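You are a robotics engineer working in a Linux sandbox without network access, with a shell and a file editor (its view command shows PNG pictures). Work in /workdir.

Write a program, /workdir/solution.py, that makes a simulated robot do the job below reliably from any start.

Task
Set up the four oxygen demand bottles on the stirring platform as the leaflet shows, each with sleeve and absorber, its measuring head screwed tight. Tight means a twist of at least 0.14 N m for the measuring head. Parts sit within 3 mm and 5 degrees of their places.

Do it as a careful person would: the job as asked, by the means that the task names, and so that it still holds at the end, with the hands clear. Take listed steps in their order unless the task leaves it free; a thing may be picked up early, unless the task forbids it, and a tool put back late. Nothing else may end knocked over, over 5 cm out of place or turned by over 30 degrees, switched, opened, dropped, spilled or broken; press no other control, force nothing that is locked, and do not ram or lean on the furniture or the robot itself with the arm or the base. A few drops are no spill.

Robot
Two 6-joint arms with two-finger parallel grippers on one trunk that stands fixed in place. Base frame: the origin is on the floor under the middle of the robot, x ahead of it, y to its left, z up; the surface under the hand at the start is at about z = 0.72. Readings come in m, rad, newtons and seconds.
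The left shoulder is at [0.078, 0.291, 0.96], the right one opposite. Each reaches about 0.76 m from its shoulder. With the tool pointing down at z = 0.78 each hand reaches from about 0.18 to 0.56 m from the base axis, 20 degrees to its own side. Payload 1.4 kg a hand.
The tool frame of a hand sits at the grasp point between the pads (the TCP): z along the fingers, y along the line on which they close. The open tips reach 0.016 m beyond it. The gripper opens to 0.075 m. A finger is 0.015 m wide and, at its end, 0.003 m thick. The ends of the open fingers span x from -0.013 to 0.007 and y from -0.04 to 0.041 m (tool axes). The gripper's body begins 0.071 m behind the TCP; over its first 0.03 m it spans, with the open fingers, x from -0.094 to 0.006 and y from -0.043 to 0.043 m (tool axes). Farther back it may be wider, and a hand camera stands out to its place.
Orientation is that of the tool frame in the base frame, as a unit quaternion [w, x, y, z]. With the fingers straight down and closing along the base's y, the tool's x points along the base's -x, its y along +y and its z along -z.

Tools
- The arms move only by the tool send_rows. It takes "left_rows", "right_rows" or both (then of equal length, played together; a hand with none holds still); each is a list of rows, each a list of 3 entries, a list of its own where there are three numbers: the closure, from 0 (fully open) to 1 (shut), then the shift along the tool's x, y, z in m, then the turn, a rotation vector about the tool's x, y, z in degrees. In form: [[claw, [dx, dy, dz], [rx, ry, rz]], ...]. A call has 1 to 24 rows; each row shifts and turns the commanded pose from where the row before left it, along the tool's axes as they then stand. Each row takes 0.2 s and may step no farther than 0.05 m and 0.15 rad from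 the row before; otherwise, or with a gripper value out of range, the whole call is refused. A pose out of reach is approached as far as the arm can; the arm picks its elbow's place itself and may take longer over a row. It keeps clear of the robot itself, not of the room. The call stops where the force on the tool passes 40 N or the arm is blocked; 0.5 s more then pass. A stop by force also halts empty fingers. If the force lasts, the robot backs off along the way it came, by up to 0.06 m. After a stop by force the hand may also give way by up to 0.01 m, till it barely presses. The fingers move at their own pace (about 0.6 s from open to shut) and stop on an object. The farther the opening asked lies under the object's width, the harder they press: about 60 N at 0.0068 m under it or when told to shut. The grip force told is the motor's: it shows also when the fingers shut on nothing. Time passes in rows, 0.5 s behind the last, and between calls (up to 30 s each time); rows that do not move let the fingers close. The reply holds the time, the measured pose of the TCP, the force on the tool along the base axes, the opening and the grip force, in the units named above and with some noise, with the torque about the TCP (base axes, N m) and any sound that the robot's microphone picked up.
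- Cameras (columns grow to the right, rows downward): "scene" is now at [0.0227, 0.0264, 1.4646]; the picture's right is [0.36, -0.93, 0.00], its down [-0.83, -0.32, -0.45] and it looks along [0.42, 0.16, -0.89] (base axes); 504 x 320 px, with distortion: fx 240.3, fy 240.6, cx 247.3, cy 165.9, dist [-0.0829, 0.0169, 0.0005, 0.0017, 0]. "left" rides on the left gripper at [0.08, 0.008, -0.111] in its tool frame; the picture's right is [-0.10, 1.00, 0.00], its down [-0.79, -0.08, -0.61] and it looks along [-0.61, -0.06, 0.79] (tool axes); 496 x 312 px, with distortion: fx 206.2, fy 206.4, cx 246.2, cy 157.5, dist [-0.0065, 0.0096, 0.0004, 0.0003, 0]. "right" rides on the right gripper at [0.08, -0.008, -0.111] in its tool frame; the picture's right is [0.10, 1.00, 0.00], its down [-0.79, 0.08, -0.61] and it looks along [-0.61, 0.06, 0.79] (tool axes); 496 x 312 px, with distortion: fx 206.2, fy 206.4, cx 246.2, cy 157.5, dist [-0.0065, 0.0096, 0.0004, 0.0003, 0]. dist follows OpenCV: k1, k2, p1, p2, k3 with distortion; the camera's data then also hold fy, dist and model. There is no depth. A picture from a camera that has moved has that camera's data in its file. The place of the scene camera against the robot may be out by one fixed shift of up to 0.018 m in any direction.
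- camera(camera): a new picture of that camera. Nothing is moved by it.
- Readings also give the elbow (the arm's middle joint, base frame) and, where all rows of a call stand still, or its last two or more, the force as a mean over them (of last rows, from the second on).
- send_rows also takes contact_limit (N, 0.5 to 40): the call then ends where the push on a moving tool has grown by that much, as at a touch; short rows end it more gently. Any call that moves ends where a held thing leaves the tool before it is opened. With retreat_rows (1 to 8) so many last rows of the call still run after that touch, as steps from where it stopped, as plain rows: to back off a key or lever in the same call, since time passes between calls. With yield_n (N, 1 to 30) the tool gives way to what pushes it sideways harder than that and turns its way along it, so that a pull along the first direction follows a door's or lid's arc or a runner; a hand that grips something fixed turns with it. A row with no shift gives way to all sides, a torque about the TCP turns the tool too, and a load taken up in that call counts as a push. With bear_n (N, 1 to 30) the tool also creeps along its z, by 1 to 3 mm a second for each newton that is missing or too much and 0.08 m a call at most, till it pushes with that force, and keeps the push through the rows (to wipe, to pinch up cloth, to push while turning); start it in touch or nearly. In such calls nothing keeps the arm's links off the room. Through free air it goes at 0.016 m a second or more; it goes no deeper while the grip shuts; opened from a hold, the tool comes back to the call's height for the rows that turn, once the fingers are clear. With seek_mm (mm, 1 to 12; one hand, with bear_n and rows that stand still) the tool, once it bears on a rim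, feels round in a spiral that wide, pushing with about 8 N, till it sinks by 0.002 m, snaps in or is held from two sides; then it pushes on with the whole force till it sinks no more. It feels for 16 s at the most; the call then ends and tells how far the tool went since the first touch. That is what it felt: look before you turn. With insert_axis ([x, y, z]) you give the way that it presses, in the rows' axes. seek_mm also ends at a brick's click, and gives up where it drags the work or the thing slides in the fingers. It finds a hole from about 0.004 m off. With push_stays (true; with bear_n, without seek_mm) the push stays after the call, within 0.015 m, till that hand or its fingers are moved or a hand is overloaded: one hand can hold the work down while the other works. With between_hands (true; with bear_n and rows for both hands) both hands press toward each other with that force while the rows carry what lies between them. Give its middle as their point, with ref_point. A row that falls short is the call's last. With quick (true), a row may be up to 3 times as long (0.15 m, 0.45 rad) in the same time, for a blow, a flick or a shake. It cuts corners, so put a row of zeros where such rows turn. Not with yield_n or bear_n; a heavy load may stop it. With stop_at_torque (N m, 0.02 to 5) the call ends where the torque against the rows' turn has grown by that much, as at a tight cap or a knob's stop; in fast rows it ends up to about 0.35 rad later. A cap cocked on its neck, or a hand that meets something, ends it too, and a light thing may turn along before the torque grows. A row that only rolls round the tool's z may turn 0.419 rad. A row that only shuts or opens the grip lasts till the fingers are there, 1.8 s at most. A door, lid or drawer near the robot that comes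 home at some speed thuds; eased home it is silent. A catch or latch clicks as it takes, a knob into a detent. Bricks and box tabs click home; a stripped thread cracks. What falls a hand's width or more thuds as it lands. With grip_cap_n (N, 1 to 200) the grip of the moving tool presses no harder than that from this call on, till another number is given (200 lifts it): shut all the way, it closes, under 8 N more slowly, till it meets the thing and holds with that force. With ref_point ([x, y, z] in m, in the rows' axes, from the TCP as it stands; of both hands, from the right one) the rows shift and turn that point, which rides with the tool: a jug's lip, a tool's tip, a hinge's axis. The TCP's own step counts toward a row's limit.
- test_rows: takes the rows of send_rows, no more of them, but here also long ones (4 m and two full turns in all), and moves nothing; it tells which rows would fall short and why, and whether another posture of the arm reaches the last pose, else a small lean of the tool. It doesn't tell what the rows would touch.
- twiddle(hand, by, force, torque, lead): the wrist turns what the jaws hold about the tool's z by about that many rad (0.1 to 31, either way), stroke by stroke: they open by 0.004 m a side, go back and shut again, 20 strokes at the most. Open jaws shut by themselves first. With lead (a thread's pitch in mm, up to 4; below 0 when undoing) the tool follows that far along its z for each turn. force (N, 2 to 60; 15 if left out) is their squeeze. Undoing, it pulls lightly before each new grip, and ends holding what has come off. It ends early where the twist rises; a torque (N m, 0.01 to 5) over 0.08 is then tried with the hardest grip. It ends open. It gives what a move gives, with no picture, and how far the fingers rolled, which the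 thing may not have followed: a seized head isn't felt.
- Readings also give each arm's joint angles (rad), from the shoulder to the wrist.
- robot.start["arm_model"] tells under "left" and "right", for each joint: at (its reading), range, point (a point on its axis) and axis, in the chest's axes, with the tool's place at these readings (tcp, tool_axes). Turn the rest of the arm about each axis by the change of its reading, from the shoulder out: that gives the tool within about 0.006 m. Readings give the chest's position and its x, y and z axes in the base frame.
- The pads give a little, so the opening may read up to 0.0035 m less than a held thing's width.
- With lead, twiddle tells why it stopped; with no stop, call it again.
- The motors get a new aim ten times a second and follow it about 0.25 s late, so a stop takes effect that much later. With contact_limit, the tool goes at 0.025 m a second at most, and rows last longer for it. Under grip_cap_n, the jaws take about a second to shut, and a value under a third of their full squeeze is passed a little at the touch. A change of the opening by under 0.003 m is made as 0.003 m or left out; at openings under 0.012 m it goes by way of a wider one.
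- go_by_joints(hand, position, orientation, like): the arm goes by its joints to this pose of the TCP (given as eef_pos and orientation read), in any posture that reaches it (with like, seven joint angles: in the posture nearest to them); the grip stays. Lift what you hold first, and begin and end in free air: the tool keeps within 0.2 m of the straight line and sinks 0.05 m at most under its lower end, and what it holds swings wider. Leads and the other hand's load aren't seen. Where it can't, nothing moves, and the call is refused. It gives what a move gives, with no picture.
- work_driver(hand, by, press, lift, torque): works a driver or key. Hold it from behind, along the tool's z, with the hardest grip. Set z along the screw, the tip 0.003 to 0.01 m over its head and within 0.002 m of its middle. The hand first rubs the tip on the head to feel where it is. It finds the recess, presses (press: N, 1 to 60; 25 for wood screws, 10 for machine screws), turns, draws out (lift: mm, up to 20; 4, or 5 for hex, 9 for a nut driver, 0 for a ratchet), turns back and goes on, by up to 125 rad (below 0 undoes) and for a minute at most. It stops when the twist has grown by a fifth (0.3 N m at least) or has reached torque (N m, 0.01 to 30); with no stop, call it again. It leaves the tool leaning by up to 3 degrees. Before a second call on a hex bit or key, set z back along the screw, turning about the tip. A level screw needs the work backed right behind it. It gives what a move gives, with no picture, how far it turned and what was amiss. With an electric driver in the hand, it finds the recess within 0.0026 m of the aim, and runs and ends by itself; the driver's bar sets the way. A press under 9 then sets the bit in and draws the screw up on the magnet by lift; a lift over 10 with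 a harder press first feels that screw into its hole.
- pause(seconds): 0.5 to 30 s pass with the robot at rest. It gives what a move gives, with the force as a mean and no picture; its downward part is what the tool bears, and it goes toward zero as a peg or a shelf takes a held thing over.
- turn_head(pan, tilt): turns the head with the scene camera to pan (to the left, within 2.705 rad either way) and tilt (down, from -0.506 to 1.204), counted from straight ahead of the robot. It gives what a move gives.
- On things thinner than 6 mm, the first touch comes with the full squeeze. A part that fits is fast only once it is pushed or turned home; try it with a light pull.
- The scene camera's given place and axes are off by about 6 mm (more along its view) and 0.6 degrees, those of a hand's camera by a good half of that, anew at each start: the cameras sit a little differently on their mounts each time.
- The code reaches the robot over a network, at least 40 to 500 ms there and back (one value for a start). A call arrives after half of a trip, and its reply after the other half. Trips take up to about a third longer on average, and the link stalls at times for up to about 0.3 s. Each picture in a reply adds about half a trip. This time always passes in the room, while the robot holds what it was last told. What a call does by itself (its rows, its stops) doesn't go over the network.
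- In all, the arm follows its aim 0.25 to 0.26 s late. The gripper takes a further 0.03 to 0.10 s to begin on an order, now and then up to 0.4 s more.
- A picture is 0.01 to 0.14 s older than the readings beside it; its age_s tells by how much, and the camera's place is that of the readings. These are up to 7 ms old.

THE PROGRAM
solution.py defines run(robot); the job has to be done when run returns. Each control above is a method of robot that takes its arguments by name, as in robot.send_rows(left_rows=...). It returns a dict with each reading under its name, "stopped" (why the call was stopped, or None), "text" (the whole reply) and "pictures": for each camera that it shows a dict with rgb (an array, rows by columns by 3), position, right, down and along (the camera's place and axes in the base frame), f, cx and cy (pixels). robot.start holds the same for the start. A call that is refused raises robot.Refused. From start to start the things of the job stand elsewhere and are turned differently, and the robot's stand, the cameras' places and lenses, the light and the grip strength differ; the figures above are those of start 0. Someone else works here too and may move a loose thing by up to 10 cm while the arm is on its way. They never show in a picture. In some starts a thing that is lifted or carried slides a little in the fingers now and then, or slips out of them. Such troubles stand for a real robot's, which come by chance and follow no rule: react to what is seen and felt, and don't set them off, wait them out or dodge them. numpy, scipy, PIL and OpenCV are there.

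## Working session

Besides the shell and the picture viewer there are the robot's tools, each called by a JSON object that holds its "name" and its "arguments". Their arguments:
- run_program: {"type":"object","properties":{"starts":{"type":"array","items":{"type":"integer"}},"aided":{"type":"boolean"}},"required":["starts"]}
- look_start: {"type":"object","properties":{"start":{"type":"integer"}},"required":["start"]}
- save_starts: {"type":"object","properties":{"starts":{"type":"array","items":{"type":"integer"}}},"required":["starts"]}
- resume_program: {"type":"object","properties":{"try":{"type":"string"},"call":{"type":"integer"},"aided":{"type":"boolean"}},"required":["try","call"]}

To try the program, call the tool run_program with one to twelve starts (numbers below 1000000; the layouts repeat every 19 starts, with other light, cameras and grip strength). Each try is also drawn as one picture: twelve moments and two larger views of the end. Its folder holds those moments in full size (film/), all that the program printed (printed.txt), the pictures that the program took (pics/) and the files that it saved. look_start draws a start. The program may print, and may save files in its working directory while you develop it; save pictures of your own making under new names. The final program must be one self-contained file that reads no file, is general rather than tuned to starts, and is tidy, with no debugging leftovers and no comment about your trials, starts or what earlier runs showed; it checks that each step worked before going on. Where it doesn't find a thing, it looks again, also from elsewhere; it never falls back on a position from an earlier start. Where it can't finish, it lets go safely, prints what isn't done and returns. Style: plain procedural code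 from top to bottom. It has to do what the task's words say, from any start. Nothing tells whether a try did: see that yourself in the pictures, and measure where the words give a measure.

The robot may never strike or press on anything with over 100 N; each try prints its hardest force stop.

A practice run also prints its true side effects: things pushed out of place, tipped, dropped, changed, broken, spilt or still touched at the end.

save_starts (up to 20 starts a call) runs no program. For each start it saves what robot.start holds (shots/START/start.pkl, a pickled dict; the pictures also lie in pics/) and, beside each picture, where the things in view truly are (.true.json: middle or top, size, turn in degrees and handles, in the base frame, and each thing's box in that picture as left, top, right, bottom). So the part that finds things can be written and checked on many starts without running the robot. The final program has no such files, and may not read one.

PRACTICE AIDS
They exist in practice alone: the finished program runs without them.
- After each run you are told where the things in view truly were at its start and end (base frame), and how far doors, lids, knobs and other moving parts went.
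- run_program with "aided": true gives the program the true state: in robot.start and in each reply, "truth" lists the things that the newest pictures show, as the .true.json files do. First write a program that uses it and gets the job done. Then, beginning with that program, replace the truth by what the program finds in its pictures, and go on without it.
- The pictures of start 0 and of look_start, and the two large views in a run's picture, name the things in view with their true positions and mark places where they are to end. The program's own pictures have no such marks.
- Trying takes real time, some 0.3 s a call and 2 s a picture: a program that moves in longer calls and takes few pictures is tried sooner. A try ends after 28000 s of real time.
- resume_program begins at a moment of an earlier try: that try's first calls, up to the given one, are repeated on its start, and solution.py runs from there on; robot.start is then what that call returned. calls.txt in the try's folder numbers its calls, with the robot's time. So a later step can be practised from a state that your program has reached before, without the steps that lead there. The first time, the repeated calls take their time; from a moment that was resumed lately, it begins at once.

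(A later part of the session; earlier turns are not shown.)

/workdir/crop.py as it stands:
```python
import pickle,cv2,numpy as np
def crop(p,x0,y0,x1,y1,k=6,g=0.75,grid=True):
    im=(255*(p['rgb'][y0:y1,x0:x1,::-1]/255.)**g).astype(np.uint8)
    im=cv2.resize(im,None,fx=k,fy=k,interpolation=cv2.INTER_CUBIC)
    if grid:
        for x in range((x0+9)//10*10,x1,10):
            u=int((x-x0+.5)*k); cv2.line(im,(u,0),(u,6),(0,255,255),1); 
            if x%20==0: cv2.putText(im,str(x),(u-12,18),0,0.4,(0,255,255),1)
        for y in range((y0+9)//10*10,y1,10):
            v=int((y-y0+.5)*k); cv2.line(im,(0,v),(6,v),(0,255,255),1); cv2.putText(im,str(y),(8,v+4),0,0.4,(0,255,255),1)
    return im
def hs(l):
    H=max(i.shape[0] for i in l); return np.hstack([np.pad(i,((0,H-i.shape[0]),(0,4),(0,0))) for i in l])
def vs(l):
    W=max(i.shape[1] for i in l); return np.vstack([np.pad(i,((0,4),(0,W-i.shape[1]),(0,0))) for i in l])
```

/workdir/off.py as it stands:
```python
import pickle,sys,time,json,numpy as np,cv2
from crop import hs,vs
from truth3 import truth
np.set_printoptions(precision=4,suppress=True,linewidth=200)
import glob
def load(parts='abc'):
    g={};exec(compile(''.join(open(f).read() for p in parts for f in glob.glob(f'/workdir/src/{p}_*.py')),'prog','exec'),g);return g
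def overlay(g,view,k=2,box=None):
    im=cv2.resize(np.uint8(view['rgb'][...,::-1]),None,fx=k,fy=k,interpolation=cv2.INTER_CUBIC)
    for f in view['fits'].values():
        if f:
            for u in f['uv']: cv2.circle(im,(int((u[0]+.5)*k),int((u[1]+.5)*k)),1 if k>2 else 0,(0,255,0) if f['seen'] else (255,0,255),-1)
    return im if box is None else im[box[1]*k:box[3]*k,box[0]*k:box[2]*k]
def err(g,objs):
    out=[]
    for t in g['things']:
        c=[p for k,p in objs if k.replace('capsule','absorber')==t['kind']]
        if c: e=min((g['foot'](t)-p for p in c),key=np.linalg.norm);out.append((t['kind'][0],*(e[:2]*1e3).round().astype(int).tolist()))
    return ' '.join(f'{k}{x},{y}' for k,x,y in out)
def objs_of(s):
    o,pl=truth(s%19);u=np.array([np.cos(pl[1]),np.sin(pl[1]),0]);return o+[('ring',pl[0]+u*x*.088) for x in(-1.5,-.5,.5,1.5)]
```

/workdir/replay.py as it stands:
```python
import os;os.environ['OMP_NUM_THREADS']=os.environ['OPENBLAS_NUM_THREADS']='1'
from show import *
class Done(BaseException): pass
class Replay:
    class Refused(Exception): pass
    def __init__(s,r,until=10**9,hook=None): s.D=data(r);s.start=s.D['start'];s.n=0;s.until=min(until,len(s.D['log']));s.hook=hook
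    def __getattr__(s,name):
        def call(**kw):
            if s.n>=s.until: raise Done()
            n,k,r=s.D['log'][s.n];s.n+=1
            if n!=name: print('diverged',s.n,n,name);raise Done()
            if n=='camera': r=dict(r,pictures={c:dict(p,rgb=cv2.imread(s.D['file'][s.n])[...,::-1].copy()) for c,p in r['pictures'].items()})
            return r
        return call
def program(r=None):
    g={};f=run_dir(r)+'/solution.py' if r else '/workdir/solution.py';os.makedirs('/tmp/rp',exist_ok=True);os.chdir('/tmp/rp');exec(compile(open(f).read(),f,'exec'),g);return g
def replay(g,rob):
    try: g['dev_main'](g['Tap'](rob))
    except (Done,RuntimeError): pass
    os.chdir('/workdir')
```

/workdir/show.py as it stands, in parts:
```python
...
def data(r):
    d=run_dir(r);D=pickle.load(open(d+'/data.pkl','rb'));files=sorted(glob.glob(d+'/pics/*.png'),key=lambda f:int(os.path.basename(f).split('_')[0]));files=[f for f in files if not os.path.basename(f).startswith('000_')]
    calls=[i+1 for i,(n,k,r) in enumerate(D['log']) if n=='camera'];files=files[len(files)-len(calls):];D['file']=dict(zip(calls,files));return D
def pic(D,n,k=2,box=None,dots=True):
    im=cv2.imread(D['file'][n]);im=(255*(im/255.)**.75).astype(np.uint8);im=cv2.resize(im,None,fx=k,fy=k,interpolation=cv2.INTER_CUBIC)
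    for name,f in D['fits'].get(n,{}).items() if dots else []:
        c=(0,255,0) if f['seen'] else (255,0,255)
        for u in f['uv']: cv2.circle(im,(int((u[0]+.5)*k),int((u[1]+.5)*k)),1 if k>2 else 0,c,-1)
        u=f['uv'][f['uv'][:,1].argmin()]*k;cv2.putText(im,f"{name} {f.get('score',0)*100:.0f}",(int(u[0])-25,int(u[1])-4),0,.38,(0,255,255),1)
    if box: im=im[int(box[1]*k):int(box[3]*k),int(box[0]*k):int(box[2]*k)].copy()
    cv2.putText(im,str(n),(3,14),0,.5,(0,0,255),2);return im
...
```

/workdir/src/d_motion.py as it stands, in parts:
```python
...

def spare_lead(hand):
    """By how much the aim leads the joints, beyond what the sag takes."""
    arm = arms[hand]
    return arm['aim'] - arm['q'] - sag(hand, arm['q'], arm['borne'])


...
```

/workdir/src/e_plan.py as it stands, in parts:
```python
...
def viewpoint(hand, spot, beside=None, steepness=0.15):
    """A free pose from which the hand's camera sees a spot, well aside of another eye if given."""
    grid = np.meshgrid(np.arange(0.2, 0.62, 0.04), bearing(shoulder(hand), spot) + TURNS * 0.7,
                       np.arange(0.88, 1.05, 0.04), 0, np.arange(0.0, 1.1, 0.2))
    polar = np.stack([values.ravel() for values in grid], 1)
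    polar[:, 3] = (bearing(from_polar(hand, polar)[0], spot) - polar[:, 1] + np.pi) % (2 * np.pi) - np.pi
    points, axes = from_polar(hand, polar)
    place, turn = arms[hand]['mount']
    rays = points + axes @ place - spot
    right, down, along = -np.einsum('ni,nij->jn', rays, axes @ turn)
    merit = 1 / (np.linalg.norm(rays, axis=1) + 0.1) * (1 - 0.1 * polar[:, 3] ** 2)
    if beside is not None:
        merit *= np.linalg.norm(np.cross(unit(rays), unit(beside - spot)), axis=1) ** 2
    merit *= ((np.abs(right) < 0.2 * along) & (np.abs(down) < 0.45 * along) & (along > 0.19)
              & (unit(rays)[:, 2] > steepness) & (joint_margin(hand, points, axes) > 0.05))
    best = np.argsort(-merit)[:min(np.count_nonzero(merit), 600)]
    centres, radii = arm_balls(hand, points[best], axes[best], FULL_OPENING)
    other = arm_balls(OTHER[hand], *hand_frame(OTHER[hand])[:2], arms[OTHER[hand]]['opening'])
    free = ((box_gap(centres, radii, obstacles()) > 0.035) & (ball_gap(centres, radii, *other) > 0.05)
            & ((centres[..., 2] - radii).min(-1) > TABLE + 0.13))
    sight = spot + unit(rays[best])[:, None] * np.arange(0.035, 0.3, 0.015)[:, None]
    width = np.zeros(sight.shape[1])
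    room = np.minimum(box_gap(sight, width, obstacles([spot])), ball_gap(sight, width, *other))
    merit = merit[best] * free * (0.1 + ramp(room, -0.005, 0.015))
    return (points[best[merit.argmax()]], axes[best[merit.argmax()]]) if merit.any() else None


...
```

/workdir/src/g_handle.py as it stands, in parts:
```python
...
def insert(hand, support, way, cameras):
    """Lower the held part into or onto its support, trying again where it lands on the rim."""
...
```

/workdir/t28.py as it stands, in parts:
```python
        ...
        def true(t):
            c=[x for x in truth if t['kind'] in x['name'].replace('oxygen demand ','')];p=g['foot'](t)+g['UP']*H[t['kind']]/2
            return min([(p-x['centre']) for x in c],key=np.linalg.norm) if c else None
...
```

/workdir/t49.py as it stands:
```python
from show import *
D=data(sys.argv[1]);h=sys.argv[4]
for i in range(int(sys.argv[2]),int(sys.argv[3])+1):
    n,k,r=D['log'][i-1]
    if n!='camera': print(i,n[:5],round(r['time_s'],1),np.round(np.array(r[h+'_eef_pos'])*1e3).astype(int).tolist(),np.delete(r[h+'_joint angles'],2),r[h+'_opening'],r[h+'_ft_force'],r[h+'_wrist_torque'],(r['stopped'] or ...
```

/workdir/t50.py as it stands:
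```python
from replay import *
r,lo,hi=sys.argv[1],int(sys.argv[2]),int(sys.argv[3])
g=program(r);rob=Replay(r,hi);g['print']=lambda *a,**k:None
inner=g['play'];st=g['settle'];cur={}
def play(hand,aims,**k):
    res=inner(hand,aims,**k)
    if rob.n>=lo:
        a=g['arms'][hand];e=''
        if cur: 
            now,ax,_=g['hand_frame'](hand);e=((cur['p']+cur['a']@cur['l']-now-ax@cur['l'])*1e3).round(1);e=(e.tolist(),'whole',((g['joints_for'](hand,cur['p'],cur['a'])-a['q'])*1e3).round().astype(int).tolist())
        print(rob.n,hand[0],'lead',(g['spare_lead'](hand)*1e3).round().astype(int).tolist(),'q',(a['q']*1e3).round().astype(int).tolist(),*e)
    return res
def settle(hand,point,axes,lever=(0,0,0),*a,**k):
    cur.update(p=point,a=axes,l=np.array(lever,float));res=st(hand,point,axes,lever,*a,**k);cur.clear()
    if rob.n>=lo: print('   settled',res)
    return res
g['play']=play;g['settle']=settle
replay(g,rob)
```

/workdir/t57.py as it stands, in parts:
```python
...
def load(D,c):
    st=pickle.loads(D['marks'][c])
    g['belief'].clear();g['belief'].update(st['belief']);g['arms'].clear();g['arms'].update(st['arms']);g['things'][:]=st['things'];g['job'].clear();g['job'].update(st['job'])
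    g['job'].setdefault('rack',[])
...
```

View /workdir/v/x.png

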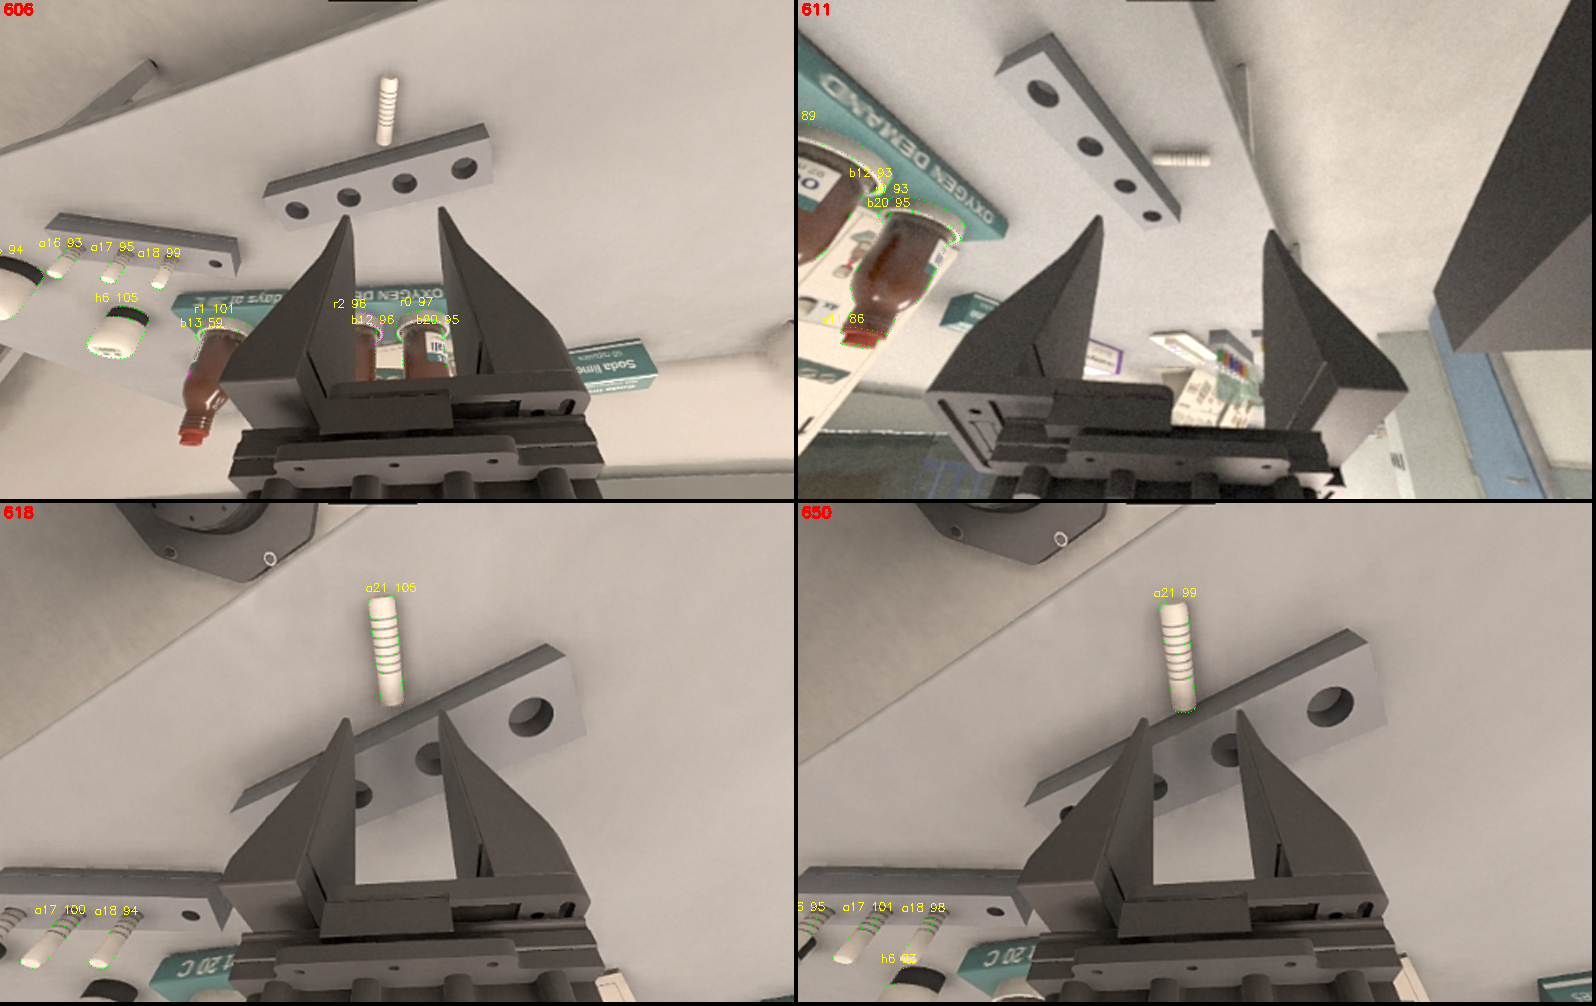

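```bash
cd /workdir && python3 - <<'E'
import pickle,json,glob
for s in range(19):
    T=json.load(open(f'shots/{s}/pics/000_scene.true.json')) if glob.glob(f'shots/{s}/pics/000_scene.true.json') else None
    if s==0: print(type(T), T if isinstance(T,dict) and len(str(T))<300 else (T[:1] if isinstance(T,list) else T.keys()))
    L=T if isinstance(T,list) else T.get('things')
    print(s,[(x['name'],x.get('centre') or x.get('middle'),x.get('size'),x.get('yaw')) for x in L if 'holder' in x['name'] or 'rack' in x['name'] or 'stand' in x['name']])
E
sed -n '/^def row_of/,/^def posts/p' src/c_vision.py
```

```text
<class 'dict'> dict_keys(['time_s', 'things'])
0 []
1 []
2 []
3 []
4 []
5 []
6 []
7 []
8 []
9 []
10 []
11 []
12 []
13 []
14 []
15 []
16 []
17 []
18 []
def row_of(kind):
    """The middle of a row of things and its heading, which points to the robot's left."""
    places = np.array([foot(thing) for thing in every(kind)])
    along = np.linalg.svd(places - places.mean(0))[2][0]
    return places.mean(0), np.arctan2(along[1], along[0]) % np.pi


def stand_of(kind, half_length, half_width):
    """A list of the box, if it is known, in which a row of four things stands."""
    if len(every(kind)) < 4:
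        return []
    middle, angle = row_of(kind)
    return [[middle[0], middle[1], angle, half_length, half_width, 0.0, TABLE + 0.028]]


def find_leaflet(view):
    """The leaflet that leans back behind the platform, as boxes that the hands must keep out of."""
    middle, angle = row_of('ring')
    grid = np.meshgrid(np.arange(0.06, 0.45, 0.008), np.arange(-0.3, 0.3, 0.01), np.arange(-0.4, 0.41, 0.04))
    back, side, turn = [values.ravel() for values in grid]
    places = (middle * [1, 1, 0] + UP * TABLE + np.outer(back, heading(angle - np.pi / 2))
              + np.outer(side, heading(angle)))
    along, away = heading(angle + turn), heading(angle + turn - np.pi / 2)

    def on_sheet(image, spots):
        return sample(image, pixels(view, places[:, None] + along[:, None] * spots[:, :1]
                                    + (UP + 0.58 * away[:, None]) * spots[:, 1:]))

    rim = np.array([(s, z) for s in np.linspace(-1, 1, 7) for z in np.linspace(-1, 1, 7)
                    if (abs(s) == 1) != (abs(z) == 1)])
    outward, rim = np.trunc(rim), rim * [0.21, 0.1325] + [0, 0.1325]
    paper = cv2.morphologyEx(view['rgb'], cv2.MORPH_CLOSE, np.ones((5, 5)))
    edge = np.linalg.norm(on_sheet(paper, rim - 0.007 * outward) - on_sheet(paper, rim + 0.007 * outward), axis=-1)
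    ink = cv2.GaussianBlur(ramp((paper - view['rgb']).mean(2), 10, 40), (0, 0), 3)
    inked = np.minimum(on_sheet(ink, rim - 0.04 * outward), 0.15) / 0.15
    merit = (edge / (edge + 20) + 0.5 * inked).mean(1)
    best = merit.argmax()
    if merit[best] < 0.85:
        return []
    return [[*(places[best] + away[best] * (0.1 + 0.58 * rise / 2))[:2], angle + turn[best], 0.18,
             0.07 - 0.58 * rise / 2, 0.03, TABLE + rise + 0.07] for rise in (0.0, 0.07, 0.14, 0.21)]


def posts(kind, place, axis=UP):
```

```bash
cd /workdir && python3 - <<'E'
import pickle,json,glob
T=json.load(open('shots/2/pics/000_scene.true.json'))
print(sorted(set(x['name'] for x in T['things'])))
E
grep -i "holder\|block\|rack" runs/046_start5721/printed.txt | head; ls shots/2 shots/2/pics; cat lay.py | head -30; K=2.2 C=2 N=1 python3 show.py 046_start5721 6 ; python3 - <<'E'
import sys; sys.path.insert(0,'/workdir')
from show import *
ims=[]
for r in ['5719','5720','5721','5722','5723','5725','5727','5728','5729','5735','5736','5737']:
    D=data('046_start'+r); n=min(k for k in D['file'] if D['log'][k-1][1]['camera']=='scene')
    ims.append(pic(D,n,1.6,(90,70,400,260),False))
cv2.imwrite('/workdir/v/x.png',vs([hs(ims[i:i+3]) for i in range(0,12,3)]))
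E
```

```text
['absorber capsule', 'measuring head', 'oxygen demand bottle', 'rubber sleeve', 'stirring platform']
shots/2:
pics
start.pkl

shots/2/pics:
000_left.json
000_left.png
000_left.true.json
000_right.json
000_right.png
000_right.true.json
000_scene.json
000_scene.png
000_scene.true.json
import json,pickle,numpy as np
for s in range(19):
    th={}
    for c in ['scene','left','right']:
        for t in json.load(open(f'shots/{s}/pics/000_{c}.true.json'))['things']:
            th[(t['name'],tuple(t['centre']))]=t
    d=pickle.load(open(f'shots/{s}/start.pkl','rb'))
    print('START',s,d['left_eef_pos'],d['right_eef_pos'],d['head pan, tilt'],d['chest position'])
    by={}
    for (n,c),t in th.items(): by.setdefault(n,[]).append(t)
    for n,l in by.items():
        print('  ',n,l[0]['size'],l[0]['foot_top_z'],' '.join(f"({t['centre'][0]:.3f},{t['centre'][1]:.3f}"+(f",y{t['yaw']:.0f}" if 'plat' in n else '')+(f",t{t['tilt']}" if t['tilt'] else '')+")" for t in l))
```

View /workdir/v/x.png

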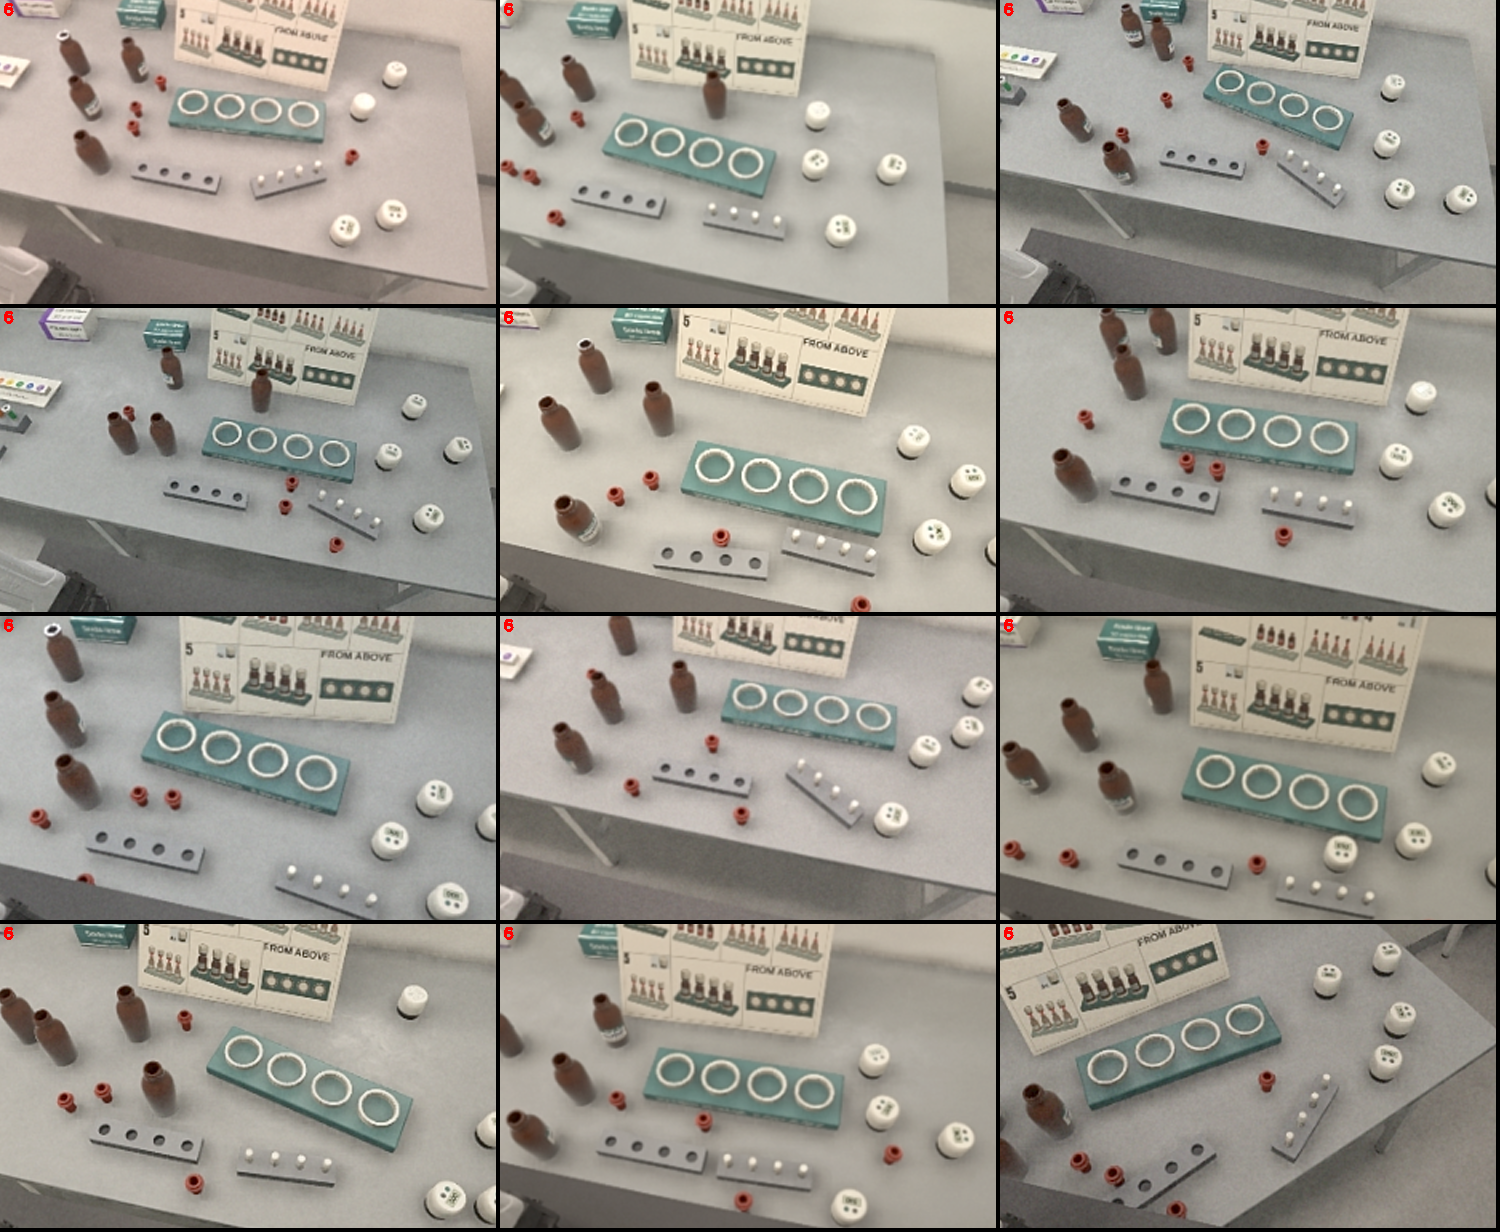

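```bash
cd /workdir && cat > t65.py <<'E'
from replay import *
r='046_start5721'
g=program(r);rob=Replay(r,612);g['print']=lambda *a,**k:None
V={}
inner=g['digest']
def dg(v):
    v=inner(v);V[rob.n]=v;return v
g['digest']=dg
replay(g,rob)
def ray(v,p):
    p=np.array(p)/1.6-.5
    d=np.array([(p[0]-v['cx'])/v['f'],(p[1]-v['cy'])/v['fy'],1]);return v['eye'],v['axes']@d
def tri(a,b):
    (e,d),(f,h)=ray(V[606],a),ray(V[611],np.array(b)-[797,0])
    t=np.linalg.lstsq(np.c_[d,-h],f-e,rcond=None)[0];return (e+d*t[0]+f+h*t[1])/2
H=[tri(a,b) for a,b in zip([(297,210),(349,197),(404,182),(464,168)],[(1043,93),(1090,146),(1125,186),(1152,216)])]
print(np.round(H,4),np.linalg.norm(np.diff(H,axis=0),axis=1))
z=np.mean(H,0)[2]
def on(p,z):
    e,d=ray(V[606],p);return e+d*(z-e[2])/d[2]
C=[on(p,z) for p in [(264,197),(488,138),(493,180),(275,231)]]
print(np.round(C,4),np.linalg.norm(np.diff(C+C[:1],axis=0),axis=1), np.linalg.norm(on((391,182),z)-on((417,182),z)))
E
python3 t65.py; cat off.py | head -30; cat sim.py | head -50
```

```text
[[0.4086 0.1358 0.7438]
 [0.4083 0.1859 0.7439]
 [0.4069 0.2358 0.745 ]
 [0.4066 0.2855 0.7456]] [0.0502 0.0499 0.0497]
[[0.3855 0.1169 0.7446]
 [0.3847 0.306  0.7446]
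 [0.4248 0.3074 0.7446]
 [0.4247 0.1037 0.7446]] [0.1891 0.0401 0.2037 0.0413] 0.02162774970577927
import pickle,sys,time,json,numpy as np,cv2
from crop import hs,vs
from truth3 import truth
np.set_printoptions(precision=4,suppress=True,linewidth=200)
import glob
def load(parts='abc'):
    g={};exec(compile(''.join(open(f).read() for p in parts for f in glob.glob(f'/workdir/src/{p}_*.py')),'prog','exec'),g);return g
def overlay(g,view,k=2,box=None):
    im=cv2.resize(np.uint8(view['rgb'][...,::-1]),None,fx=k,fy=k,interpolation=cv2.INTER_CUBIC)
    for f in view['fits'].values():
        if f:
            for u in f['uv']: cv2.circle(im,(int((u[0]+.5)*k),int((u[1]+.5)*k)),1 if k>2 else 0,(0,255,0) if f['seen'] else (255,0,255),-1)
    return im if box is None else im[box[1]*k:box[3]*k,box[0]*k:box[2]*k]
def err(g,objs):
    out=[]
    for t in g['things']:
        c=[p for k,p in objs if k.replace('capsule','absorber')==t['kind']]
        if c: e=min((g['foot'](t)-p for p in c),key=np.linalg.norm);out.append((t['kind'][0],*(e[:2]*1e3).round().astype(int).tolist()))
    return ' '.join(f'{k}{x},{y}' for k,x,y in out)
def objs_of(s):
    o,pl=truth(s%19);u=np.array([np.cos(pl[1]),np.sin(pl[1]),0]);return o+[('ring',pl[0]+u*x*.088) for x in(-1.5,-.5,.5,1.5)]
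"""Offline stand-in: perfect arms, crude pictures, crude grasping."""
import os;os.environ['OMP_NUM_THREADS']=os.environ['OPENBLAS_NUM_THREADS']='1'
from off import *
from scipy.spatial.transform import Rotation as Rot
G=load('a');forward,inverse,heading,UP,PROFILE=[G[k] for k in('forward','inverse','heading','UP','PROFILE')]
COL={'ring':(205,205,195),'bottle':(55,35,25),'sleeve':(120,45,35),'head':(215,212,200),'absorber':(215,215,205)}
WIDTH={'bottle':.055,'sleeve':.0164,'absorber':.011,'head':.051}
class Sim:
    class Refused(Exception): pass
    def __init__(s,n):
        s.start=pickle.load(open(f'/workdir/shots/{n%19}/start.pkl','rb'));s.t=0;s.calls=0;s.hook=None;s.worst={}
        s.objs=[{'kind':k.replace('capsule','absorber'),'p':np.array(p),'R':np.eye(3),'hand':None,'turn':0} for k,p in objs_of(n)]
        for o in s.objs:
            if o['kind']=='ring': o['p'][2]=0.748
        s.pl=truth(n%19)[1];rng=np.random.default_rng(n)
        extra=json.load(open('/workdir/extra.json')).get(str(n%19),{}) if os.path.exists('/workdir/extra.json') else {}
        for k,p in extra.get('things',[]): s.objs.append({'kind':k,'p':np.array([*p,.72]),'R':np.eye(3),'hand':None,'turn':0})
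        for k,y in(('head',-.2),('bottle',.5)):
            while sum(o['kind']==k for o in s.objs)<4:
                p=np.array([rng.uniform(.25,.6),y+rng.uniform(-.15,.15),.72])
                if min(np.linalg.norm((p-o['p'])[:2]) for o in s.objs)>.095: s.objs.append({'kind':k,'p':p,'R':np.eye(3),'hand':None,'turn':0})
        a=s.pl[1]%np.pi;s.leaf=extra.get('leaflet') or [*(s.pl[0]+heading(a-np.pi/2)*.24)[:2],a]
        s.arm={}
        for h in('left','right'):
            q=np.delete(s.start[h+'_joint angles'],2);P,A,_=forward(h,q);pic=s.start['pictures'][h]
            s.arm[h]={'q':q,'cmd':(P,A),'open':.075,'T':0,'mount':((pic['position']-P)@A,A.T@np.array([pic['right'],pic['down'],pic['along']]).T)}
        s.scene=dict(s.start['pictures']['scene']);s.start=dict(s.start,**s.reply());s.start['pictures']={c:s.render(c) for c in('scene','left','right')}
    def reply(s,text=''):
        s.calls+=1;r={'stopped':None,'text':text,'pictures':{},'time_s':s.t}
        for h,a in s.arm.items():
            r.update({h+'_joint angles':np.insert(a['q'],2,0).round(3).tolist(),h+'_eef_pos':forward(h,a['q'])[0].round(4).tolist(),h+'_opening':a['open'],h+'_grasp_force':40.*any(o['hand']==h for o in s.objs),h+'_wrist_torque':[0,0,a['T']],h+'_ft_force':[0,0,0]})
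        return r
    def floor(s,o):
        z=0.72+0.007*(o['kind']=='absorber')
        for b in s.objs:
            d=np.hypot(*(o['p']-b['p'])[:2]);k=(o['kind'],b['kind'])
            S={('bottle','ring'):(0,.004,.014),('sleeve','bottle'):(.091,.004,.125),('absorber','sleeve'):(.004,.0018,.046),('head','bottle'):(.119-min(o['turn'],4*np.pi)/(4*np.pi)*.008,.0035,.128)}.get(k)
            if S and d<.02 and not b['hand']: z=max(z,b['p'][2]+(S[0] if d<S[1] else S[2]))
        return z
    def put(s,h,P,A):
        a=s.arm[h];a['cmd']=(P,A);o=next((o for o in s.objs if o['hand']==h),None);q=inverse(h,P,A)
        w=2.5*(o['kind']=='bottle')+.6*(o['kind']=='head') if o else 0;Jz=forward(h,a['q'])[2][2]/G['STIFFNESS'];F=G['FRICTION']*1.15;aim=q
        def at(f): x=aim-Jz*(w-f);return np.clip(a['q'],x-F,x+F)
        q=at(0)
        if o:
            z0=s.floor(o);old=o['R'],o['p'];on=o['kind']=='head' and .85<old[1][2]<.8675
            def zf(f): P,A,_=forward(h,at(f));return (P+A@o['rel'][0])[2]
            f=0
            if zf(0)<z0 and old[1][2]>z0-.002:
                lo,hi=0,40
```

```bash
cd /workdir && cat ed.py && cat t61.py | head -40 && sed -n '/^def unexplained/,/^def likeness/p' src/c_vision.py && grep -n "rack" src/*.py
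```

```text
def sub(f,a,b,n=1):
    f='/workdir/src/'+f.replace('.py','')+'.py';s=open(f).read();assert s.count(a)>=1,('missing',a[:60]);assert n!=1 or s.count(a)==1,('multi',a[:60]);open(f,'w').write(s.replace(a,b))
def func(f,name,new):
    import re
    f='/workdir/src/'+f.replace('.py','')+'.py';s=open(f).read();m=re.search(r'^def '+name+r'\(.*?(?=^def |^# -----|\Z)',s,re.S|re.M);assert m,name
    open(f,'w').write(s[:m.start()]+(new.strip('\n')+'\n\n\n' if new.strip() else '')+s[m.end():])
from t57 import *
rng=np.random.default_rng(0);G=g;UP=g['UP']
from collections import Counter
def free_costs(kind,mid,axis,boxes,az_of):
    best=np.inf
    for hand in g['SIDE']:
        az=g['bearing'](g['shoulder'](hand),mid)+g['TURNS'];tilt=np.radians(np.arange(-20,71,10))[:,None]
        axes=g['tool'](az,tilt);off=np.abs(axes[0,:,:,1]@axis)
        tips=(g['FINGER'][4:7]@axes[...,2,:,None])[...,0].min(-1)
        P=mid-axes[...,2]*0.012;P[...,2]=0.72+(0.003 if kind!='head' else 0.015)-tips
        c=g['strain'](hand,P,axes,0.075,boxes,.05)+np.where(az_of(off),0,np.inf)
        best=min(best,c.min())
    return best
C=Counter()
for d in sorted(glob.glob('runs/043*')+glob.glob('runs/039*')):
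    r=os.path.basename(d);D=data(r)
    if not D['marks']: continue
    for c in D['marks']:
        load(D,c)
        if all(b['on'] for b in g['every']('bottle')): break
    else: continue
    out=[]
    for kind in('sleeve','head','absorber'):
        n=Counter()
        for part in g['loose'](kind):
            for _ in range(8):
                mid=g['foot'](part)+g['heading'](np.float64(rng.uniform(0,6.28)))*rng.uniform(.03,.1)
                boxes=g['obstacles']([g['foot'](part)])
                if g['box_gap'](mid[None,None]*[1,1,0]+UP*.72,0.025,boxes)[0]<0: continue
                fr=g['tool'](rng.uniform(0,6.28),np.radians(180-g['FALLEN'][kind][0]));ax=fr[:,2]
                ft=g['resting_feet'](kind,mid,ax);n['n']+=1
                if np.isfinite(g['grip_costs'](kind,ft,ax,boxes).min()): continue
                n['bad']+=1;mid=ft+ax*g['HEIGHT'][kind]/2
                n['end']+=np.isfinite(free_costs(kind,mid,ax,boxes,lambda o:o>.93))
                n['any']+=np.isfinite(free_costs(kind,mid,ax,boxes,lambda o:o>-1))
                n['upright']+=np.isfinite(g['grip_costs'](kind,g['resting_feet'](kind,mid,UP),UP,boxes).min())
        out.append('%s %d bad %d end %d any %d up %d'%(kind,n['n'],n['bad'],n['end'],n['any'],n['upright']))
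        for k,v in n.items(): C[kind,k]+=int(v)
    print(r,' | '.join(out))
print(C)
def unexplained(view, known):
    """A mask of the pixels that show neither the robot's own hand nor one of the known things."""
    mask = view['free'].copy()
    circle = heading(np.arange(12) * np.pi / 6)
    for thing in known:
        (place, axes), profile = body_frame(thing), PROFILE[thing['kind']]
        if (place - view['eye']) @ view['axes'][:, 2] > 0.05:
            rims = circle[:, None] * (profile[:, :1] + 0.002) + UP * profile[:, 1:]
            blank_out(mask, pixels(view, place + rims @ axes.T))
    return mask


def likeness(views, kind, spots, frames):
src/c_vision.py:673:    return BODY + job['leaflet'] + job['rack'] + occupied(clear_at)
src/e_plan.py:45:    over_racks = above[:, 2 * len(FINGER_BALLS):].min(-1)
src/e_plan.py:46:    cost[within] = np.where(gap > 0.003, 4 * np.exp(-gap / 0.008) + ramp(over_racks, 0.035, 0.01)
src/f_survey.py:17:    job.update(robot=robot, random=np.random.default_rng(0), leaflet=[], rack=[],
src/f_survey.py:129:        job['rack'] = stand_of('absorber', 0.087, 0.023)
```

```bash
cd /workdir && cat > t66.py <<'E'
from replay import *
r=sys.argv[1]
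g=program(r);rob=Replay(r);g['print']=lambda *a,**k:None
inner=g['travel'];L=[]
def tr(hand,p,a):
    res=inner(hand,p,a);L.append((np.abs(g['spare_lead'](hand)).max(),rob.n,np.linalg.norm(g['hand_frame'](hand)[0]-p),bool(g['held'](hand))));return res
g['travel']=tr
try: replay(g,rob)
except BaseException as e: print(e)
L=np.array(L);print(r,len(L),np.percentile(L[:,0],[50,90,99,100]).round(3),np.percentile(L[:,2],[50,90,99,100]).round(3),L[np.argsort(-L[:,0])[:4]].round(3).tolist())
E
(python3 t66.py 046_start5719 & python3 t66.py 046_start5720; wait) 2>&1 | tail; grep -v "look\|let_go" runs/046_start5720/dev.txt | awk -F'[# ]' '$2>700' | grep -v "turn\|line_up\|lower\|close_in\|take" | cut -c1-160 | awk '/regrip/{n++; if(n%6) next} {print}' | tail -70
```

```text
046_start5719 104 [0.012 0.022 0.033 0.034] [0.002 0.004 0.008 0.009] [[0.034, 478.0, 0.003, 1.0], [0.033, 689.0, 0.007, 0.0], [0.033, 774.0, 0.004, 0.0], [0.031, 979.0, 0.003, 0.0]]
046_start5720 100 [0.012 0.024 0.039 0.046] [0.002 0.005 0.007 0.01 ] [[0.046, 888.0, 0.007, 0.0], [0.039, 741.0, 0.004, 0.0], [0.035, 683.0, 0.007, 0.0], [0.034, 687.0, 0.006, 0.0]]
#736 seated True h6 [0.7, -0.0, 0.0] [0. 0.] TRUE 0.867 0
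#736 strokes ('left', array([ 15.,  38., -82.]))
#832 regrip None slack 1.5 TRUE 0.859 yaw 295.0 100.0 tilt 0 0
#840 tightening None
#840 strokes ('left', array([ 15.,  30., -90.]))
#887 inspect True h6
#887 SCREWED True h6 0.4
#887 CARRY h7 [ 0.5858 -0.0229  0.7198] b13 right [48. 28. 61.] 0.3
#931 seated True h7 [0.9, 1.1, 0.0] [0. 0.] TRUE 0.867 0
#931 strokes ('left', array([ 20.,  25., -95.]))
#995 regrip None slack 2.9 TRUE 0.86 yaw 76.0 110.0 tilt 0 0
#1013 tightening ('left', 0.005, array([  5.,   8., -16.,  -3.,  78.]))
#1062 inspect True h7
#1062 SCREWED True h7 1.9
#1062 CARRY h5 [ 0.4778 -0.1923  0.7198] b12 right [36. 14. 56.] 0.2
#1105 seated True h5 [1.4, 0.2, 0.0] [0. 0.] TRUE 0.867 0
#1105 strokes ('left', array([  20.,   13., -107.]))
#1172 regrip None slack 2.6 TRUE 0.86 yaw 89.0 62.0 tilt 0 0
#1191 tightening ('left', 0.005, array([  30.,  -84., -108.,   80.,   78.]))
#1239 inspect True h5
#1239 SCREWED True h5 1.7
```

```bash
cd /workdir && grep -v "look\|let_go" runs/046_start5720/dev.txt | awk -F'[# ]' '$2>575 && $2<700' | cut -c1-140 | awk '/turn|regrip/{n++; if(n%3) next} {print}' | tail -50; tail -n 3 runs/046_start5720/printed.txt; grep "SCREWED\|tighten\|strokes" runs/046_start5720/dev.txt
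```

```text
#577 seated True h4 [0.2, 0.6, 0.0] [0. 0.]
#577 strokes ('left', array([ 10.,  74., -46.]))
#585 close_in True left h4 [-0.6, 0.3, 0.0]
#605 turn l -46 -45.0 T 0.09 -0.03 Fz 7.6
#627 regrip None slack 5.2
#643 turn l -46 -44.7 T 0.12 -0.05 Fz 5.7
#662 regrip None slack 1.6
#670 tightening None
#670 strokes ('left', array([ 10.,  74., -46.]))
#675 close_in False left h4 [-0.2, -3.4, 47.4]
#677 inspect True h4
#677 strokes ('left', array([ 10.,  74., -46.]))
#681 close_in False left h4 [-2.3, -3.6, 46.0]
#681 strokes ('left', array([ 10.,  74., -46.]))
#685 close_in False left h4 [-1.8, -2.8, 44.3]
#685 strokes ('left', array([ 10.,  74., -46.]))
#689 close_in False left h4 [-0.1, -2.0, 44.3]
#689 SCREWED False h4 0.5
#689 CARRY h6 [ 0.4577 -0.0329  0.7197] b14 left [ 40. -40.  38.] 0.5
Not done: the head at [0.45 0.37] is not known to be tight
calls 1243 cpu 52
#577 strokes ('left', array([ 10.,  74., -46.]))
#670 tightening None
#670 strokes ('left', array([ 10.,  74., -46.]))
#677 strokes ('left', array([ 10.,  74., -46.]))
#681 strokes ('left', array([ 10.,  74., -46.]))
#685 strokes ('left', array([ 10.,  74., -46.]))
#689 SCREWED False h4 0.5
#736 strokes ('left', array([ 15.,  38., -82.]))
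#840 tightening None
#840 strokes ('left', array([ 15.,  30., -90.]))
#887 SCREWED True h6 0.4
#931 strokes ('left', array([ 20.,  25., -95.]))
#1013 tightening ('left', 0.005, array([  5.,   8., -16.,  -3.,  78.]))
#1062 SCREWED True h7 1.9
#1105 strokes ('left', array([  20.,   13., -107.]))
#1191 tightening ('left', 0.005, array([  30.,  -84., -108.,   80.,   78.]))
#1239 SCREWED True h5 1.7
```

```bash
cd /workdir && python3 t49.py 046_start5720 578 690 left | cut -c1-150 | awk '$1<590 || $1>660'; python3 t50.py 046_start5720 664 690 | cut -c1-200; N=1 K=1.5 C=2 python3 show.py 046_start5720 $(python3 - <<'E'
import pickle
D=pickle.load(open('/workdir/runs/046_start5720/data.pkl','rb'))
print(*[c for c in range(668,690) if D['log'][c-1][0]=='camera'][:4])
E
)
```

```text
578 send_ 897.1 [468, 372, 958] [-0.15   0.22   1.716  0.665  1.653  0.082] 0.0746 [-0.7, -0.1, -2.2] [0.02, -0.05, -0.01] 
579 send_ 900.9 [468, 372, 958] [-0.152  0.22   1.716  0.667  1.653  0.082] 0.0746 [0.0, 0.2, -1.7] [0.03, -0.07, 0.0] 
580 go_by 901.8 [468, 372, 958] [-0.152  0.22   1.714  0.667  1.653  0.082] 0.0746 [0.7, -0.7, -1.5] [-0.01, -0.03, 0.03] 
581 send_ 902.9 [468, 372, 959] [-0.15   0.218  1.714  0.665  1.653  0.082] 0.0676 [1.8, 0.2, -0.3] [0.02, 0.03, -0.01] 
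582 send_ 905.7 [464, 371, 954] [-0.202  0.503  1.279  1.222  1.728  1.019] 0.0676 [-4.8, -0.5, -1.0] [0.01, -0.03, -0.03] 
584 send_ 907.8 [464, 372, 905] [-0.206  0.511  1.461  1.028  1.724  1.018] 0.0676 [0.1, -0.7, 1.8] [0.01, 0.04, -0.04] 
586 send_ 909.7 [464, 372, 904] [-0.206  0.515  1.461  1.026  1.721  1.021] 0.0499 [-2.2, -0.4, 0.8] [0.04, 0.04, -0.05] 
587 send_ 911.0 [463, 372, 902] [-0.208  0.515  1.466  1.025  1.721  1.021] 0.0499 [-3.8, -1.2, 5.9] [0.11, 0.08, -0.09] 
588 send_ 916.5 [469, 370, 901] [-0.148  0.532  1.447  0.958  1.489 -0.529] 0.0499 [1.4, -0.2, 9.3] [0.12, 0.06, 0.08] 
589 send_ 918.5 [468, 369, 901] [-0.136  0.522  1.461  1.004  1.428 -0.995] 0.0499 [-1.8, -0.8, 6.9] [0.1, 0.12, 0.08] 
661 send_ 1052.5 [465, 372, 900] [-0.202  0.513  1.478  1.002  1.726  1.025] 0.0641 [-0.1, -0.7, -1.0] [-0.02, -0.02, -0.04] 
662 send_ 1053.6 [462, 371, 899] [-0.204  0.513  1.48   1.012  1.726  1.025] 0.0641 [-2.1, -0.7, -1.0] [0.02, -0.02, -0.05] 
663 send_ 1055.2 [463, 371, 900] [-0.202  0.51   1.484  1.007  1.724  1.028] 0.0501 [4.0, 0.3, 0.4] [-0.05, 0.12, -0.08] 
664 send_ 1056.2 [462, 372, 898] [-0.204  0.511  1.487  1.005  1.726  1.026] 0.0501 [3.3, 0.4, 6.0] [0.0, 0.19, 0.06] 
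665 send_ 1061.7 [467, 369, 897] [-0.15   0.518  1.482  0.925  1.489 -0.511] 0.0501 [0.3, -0.1, 9.9] [0.02, 0.23, 0.18] 
666 send_ 1063.7 [467, 367, 898] [-0.134  0.506  1.497  0.965  1.426 -0.967] 0.0501 [3.3, 1.2, 10.3] [-0.01, 0.27, 0.18] 
667 send_ 1064.8 [468, 367, 899] [-0.133  0.51   1.491  0.972  1.429 -0.981] 0.0501 [-0.8, 1.1, 4.1] [-0.08, 0.11, 0.09] 
668 send_ 1065.8 [468, 367, 896] [-0.131  0.518  1.491  0.974  1.431 -0.984] 0.0671 [-2.2, 0.4, 1.3] [-0.03, 0.05, 0.07] 
669 send_ 1068.0 [467, 366, 942] [-0.131  0.494  1.339  1.147  1.429 -0.984] 0.0671 [-0.5, -0.5, -1.7] [0.01, -0.06, 0.02] 
671 send_ 1069.5 [468, 366, 942] [-0.131  0.494  1.339  1.147  1.429 -0.984] 0.0671 [0.1, -0.6, -1.0] [0.01, -0.03, -0.01] 
672 send_ 1075.1 [463, 368, 944] [-0.197  0.49   1.333  1.173  1.723  1.019] 0.0671 [4.7, -0.3, 0.8] [-0.02, 0.05, -0.03] 
673 send_ 1075.9 [463, 368, 944] [-0.197  0.49   1.333  1.173  1.723  1.019] 0.0671 [4.3, 0.1, 1.2] [-0.04, 0.07, -0.04] 
676 send_ 1080.8 [390, 355, 876] [-0.155  0.237  1.97   0.672  1.576 -0.051] 0.0671 [-1.0, 0.3, 1.6] [0.03, 0.03, -0.01] 
678 send_ 1082.0 [390, 355, 876] [-0.155  0.239  1.97   0.672  1.576 -0.051] 0.0671 [-0.7, 1.5, 1.7] [0.02, -0.01, 0.02] 
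679 send_ 1086.5 [461, 368, 943] [-0.195  0.487  1.346  1.169  1.728  1.016] 0.0671 [6.0, 0.4, 1.0] [-0.07, 0.02, -0.01] 
682 send_ 1087.9 [461, 368, 943] [-0.194  0.487  1.346  1.169  1.728  1.016] 0.0671 [3.0, 0.5, 1.0] [-0.04, 0.05, -0.01] 
683 send_ 1089.0 [462, 369, 941] [-0.197  0.496  1.342  1.173  1.726  1.023] 0.0671 [-5.1, -0.6, -0.9] [0.01, -0.01, 0.01] 
686 send_ 1090.4 [462, 369, 941] [-0.197  0.496  1.342  1.173  1.726  1.023] 0.0671 [-4.5, -0.8, -0.9] [0.02, 0.02, -0.01] 
687 send_ 1091.4 [463, 369, 941] [-0.197  0.496  1.34   1.164  1.726  1.019] 0.0671 [1.4, -0.9, 0.5] [-0.05, 0.06, 0.01] 
690 send_ 1093.5 [463, 369, 941] [-0.197  0.496  1.34   1.164  1.726  1.019] 0.075 [-0.4, -0.8, 1.0] [-0.01, -0.02, 0.02] 
664 l lead [-7, -10, -23, 16, -5, -1] q [-205, 511, 1487, 1005, 1726, 1026]
666 l lead [-2, 4, -17, 22, -2, -28] q [-135, 506, 1498, 966, 1426, -967]
667 l lead [-2, 21, -18, 19, -1, -15] q [-133, 509, 1490, 972, 1429, -981]
668 l lead [-4, 12, -18, 18, -2, -12] q [-130, 518, 1490, 973, 1431, -984]
669 l lead [-4, -8, -38, 29, -1, -4] q [-131, 494, 1339, 1147, 1429, -984]
671 l lead [-4, -8, -38, 30, -1, -4] q [-131, 494, 1339, 1147, 1429, -984]
673 l lead [-9, -5, -26, 23, 3, 3] q [-197, 491, 1334, 1173, 1723, 1019]
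676 l lead [-9, 4, -11, 20, -7, -7] q [-155, 237, 1971, 673, 1576, -51]
678 l lead [-9, 3, -10, 20, -7, -7] q [-155, 237, 1970, 673, 1576, -51]
679 l lead [-8, -2, -27, 22, 0, 4] q [-195, 487, 1346, 1169, 1728, 1016]
682 l lead [-8, -2, -28, 22, 0, 5] q [-194, 487, 1346, 1169, 1728, 1016]
683 l lead [-11, 13, -35, 23, -5, -1] q [-197, 495, 1341, 1173, 1726, 1023]
686 l lead [-10, 13, -35, 23, -5, -1] q [-197, 495, 1341, 1172, 1726, 1023]
687 l lead [-10, 14, -34, 31, -5, -4] q [-198, 496, 1341, 1165, 1726, 1019]
690 l lead [-10, 14, -34, 31, -5, -4] q [-197, 496, 1341, 1165, 1726, 1019]
```

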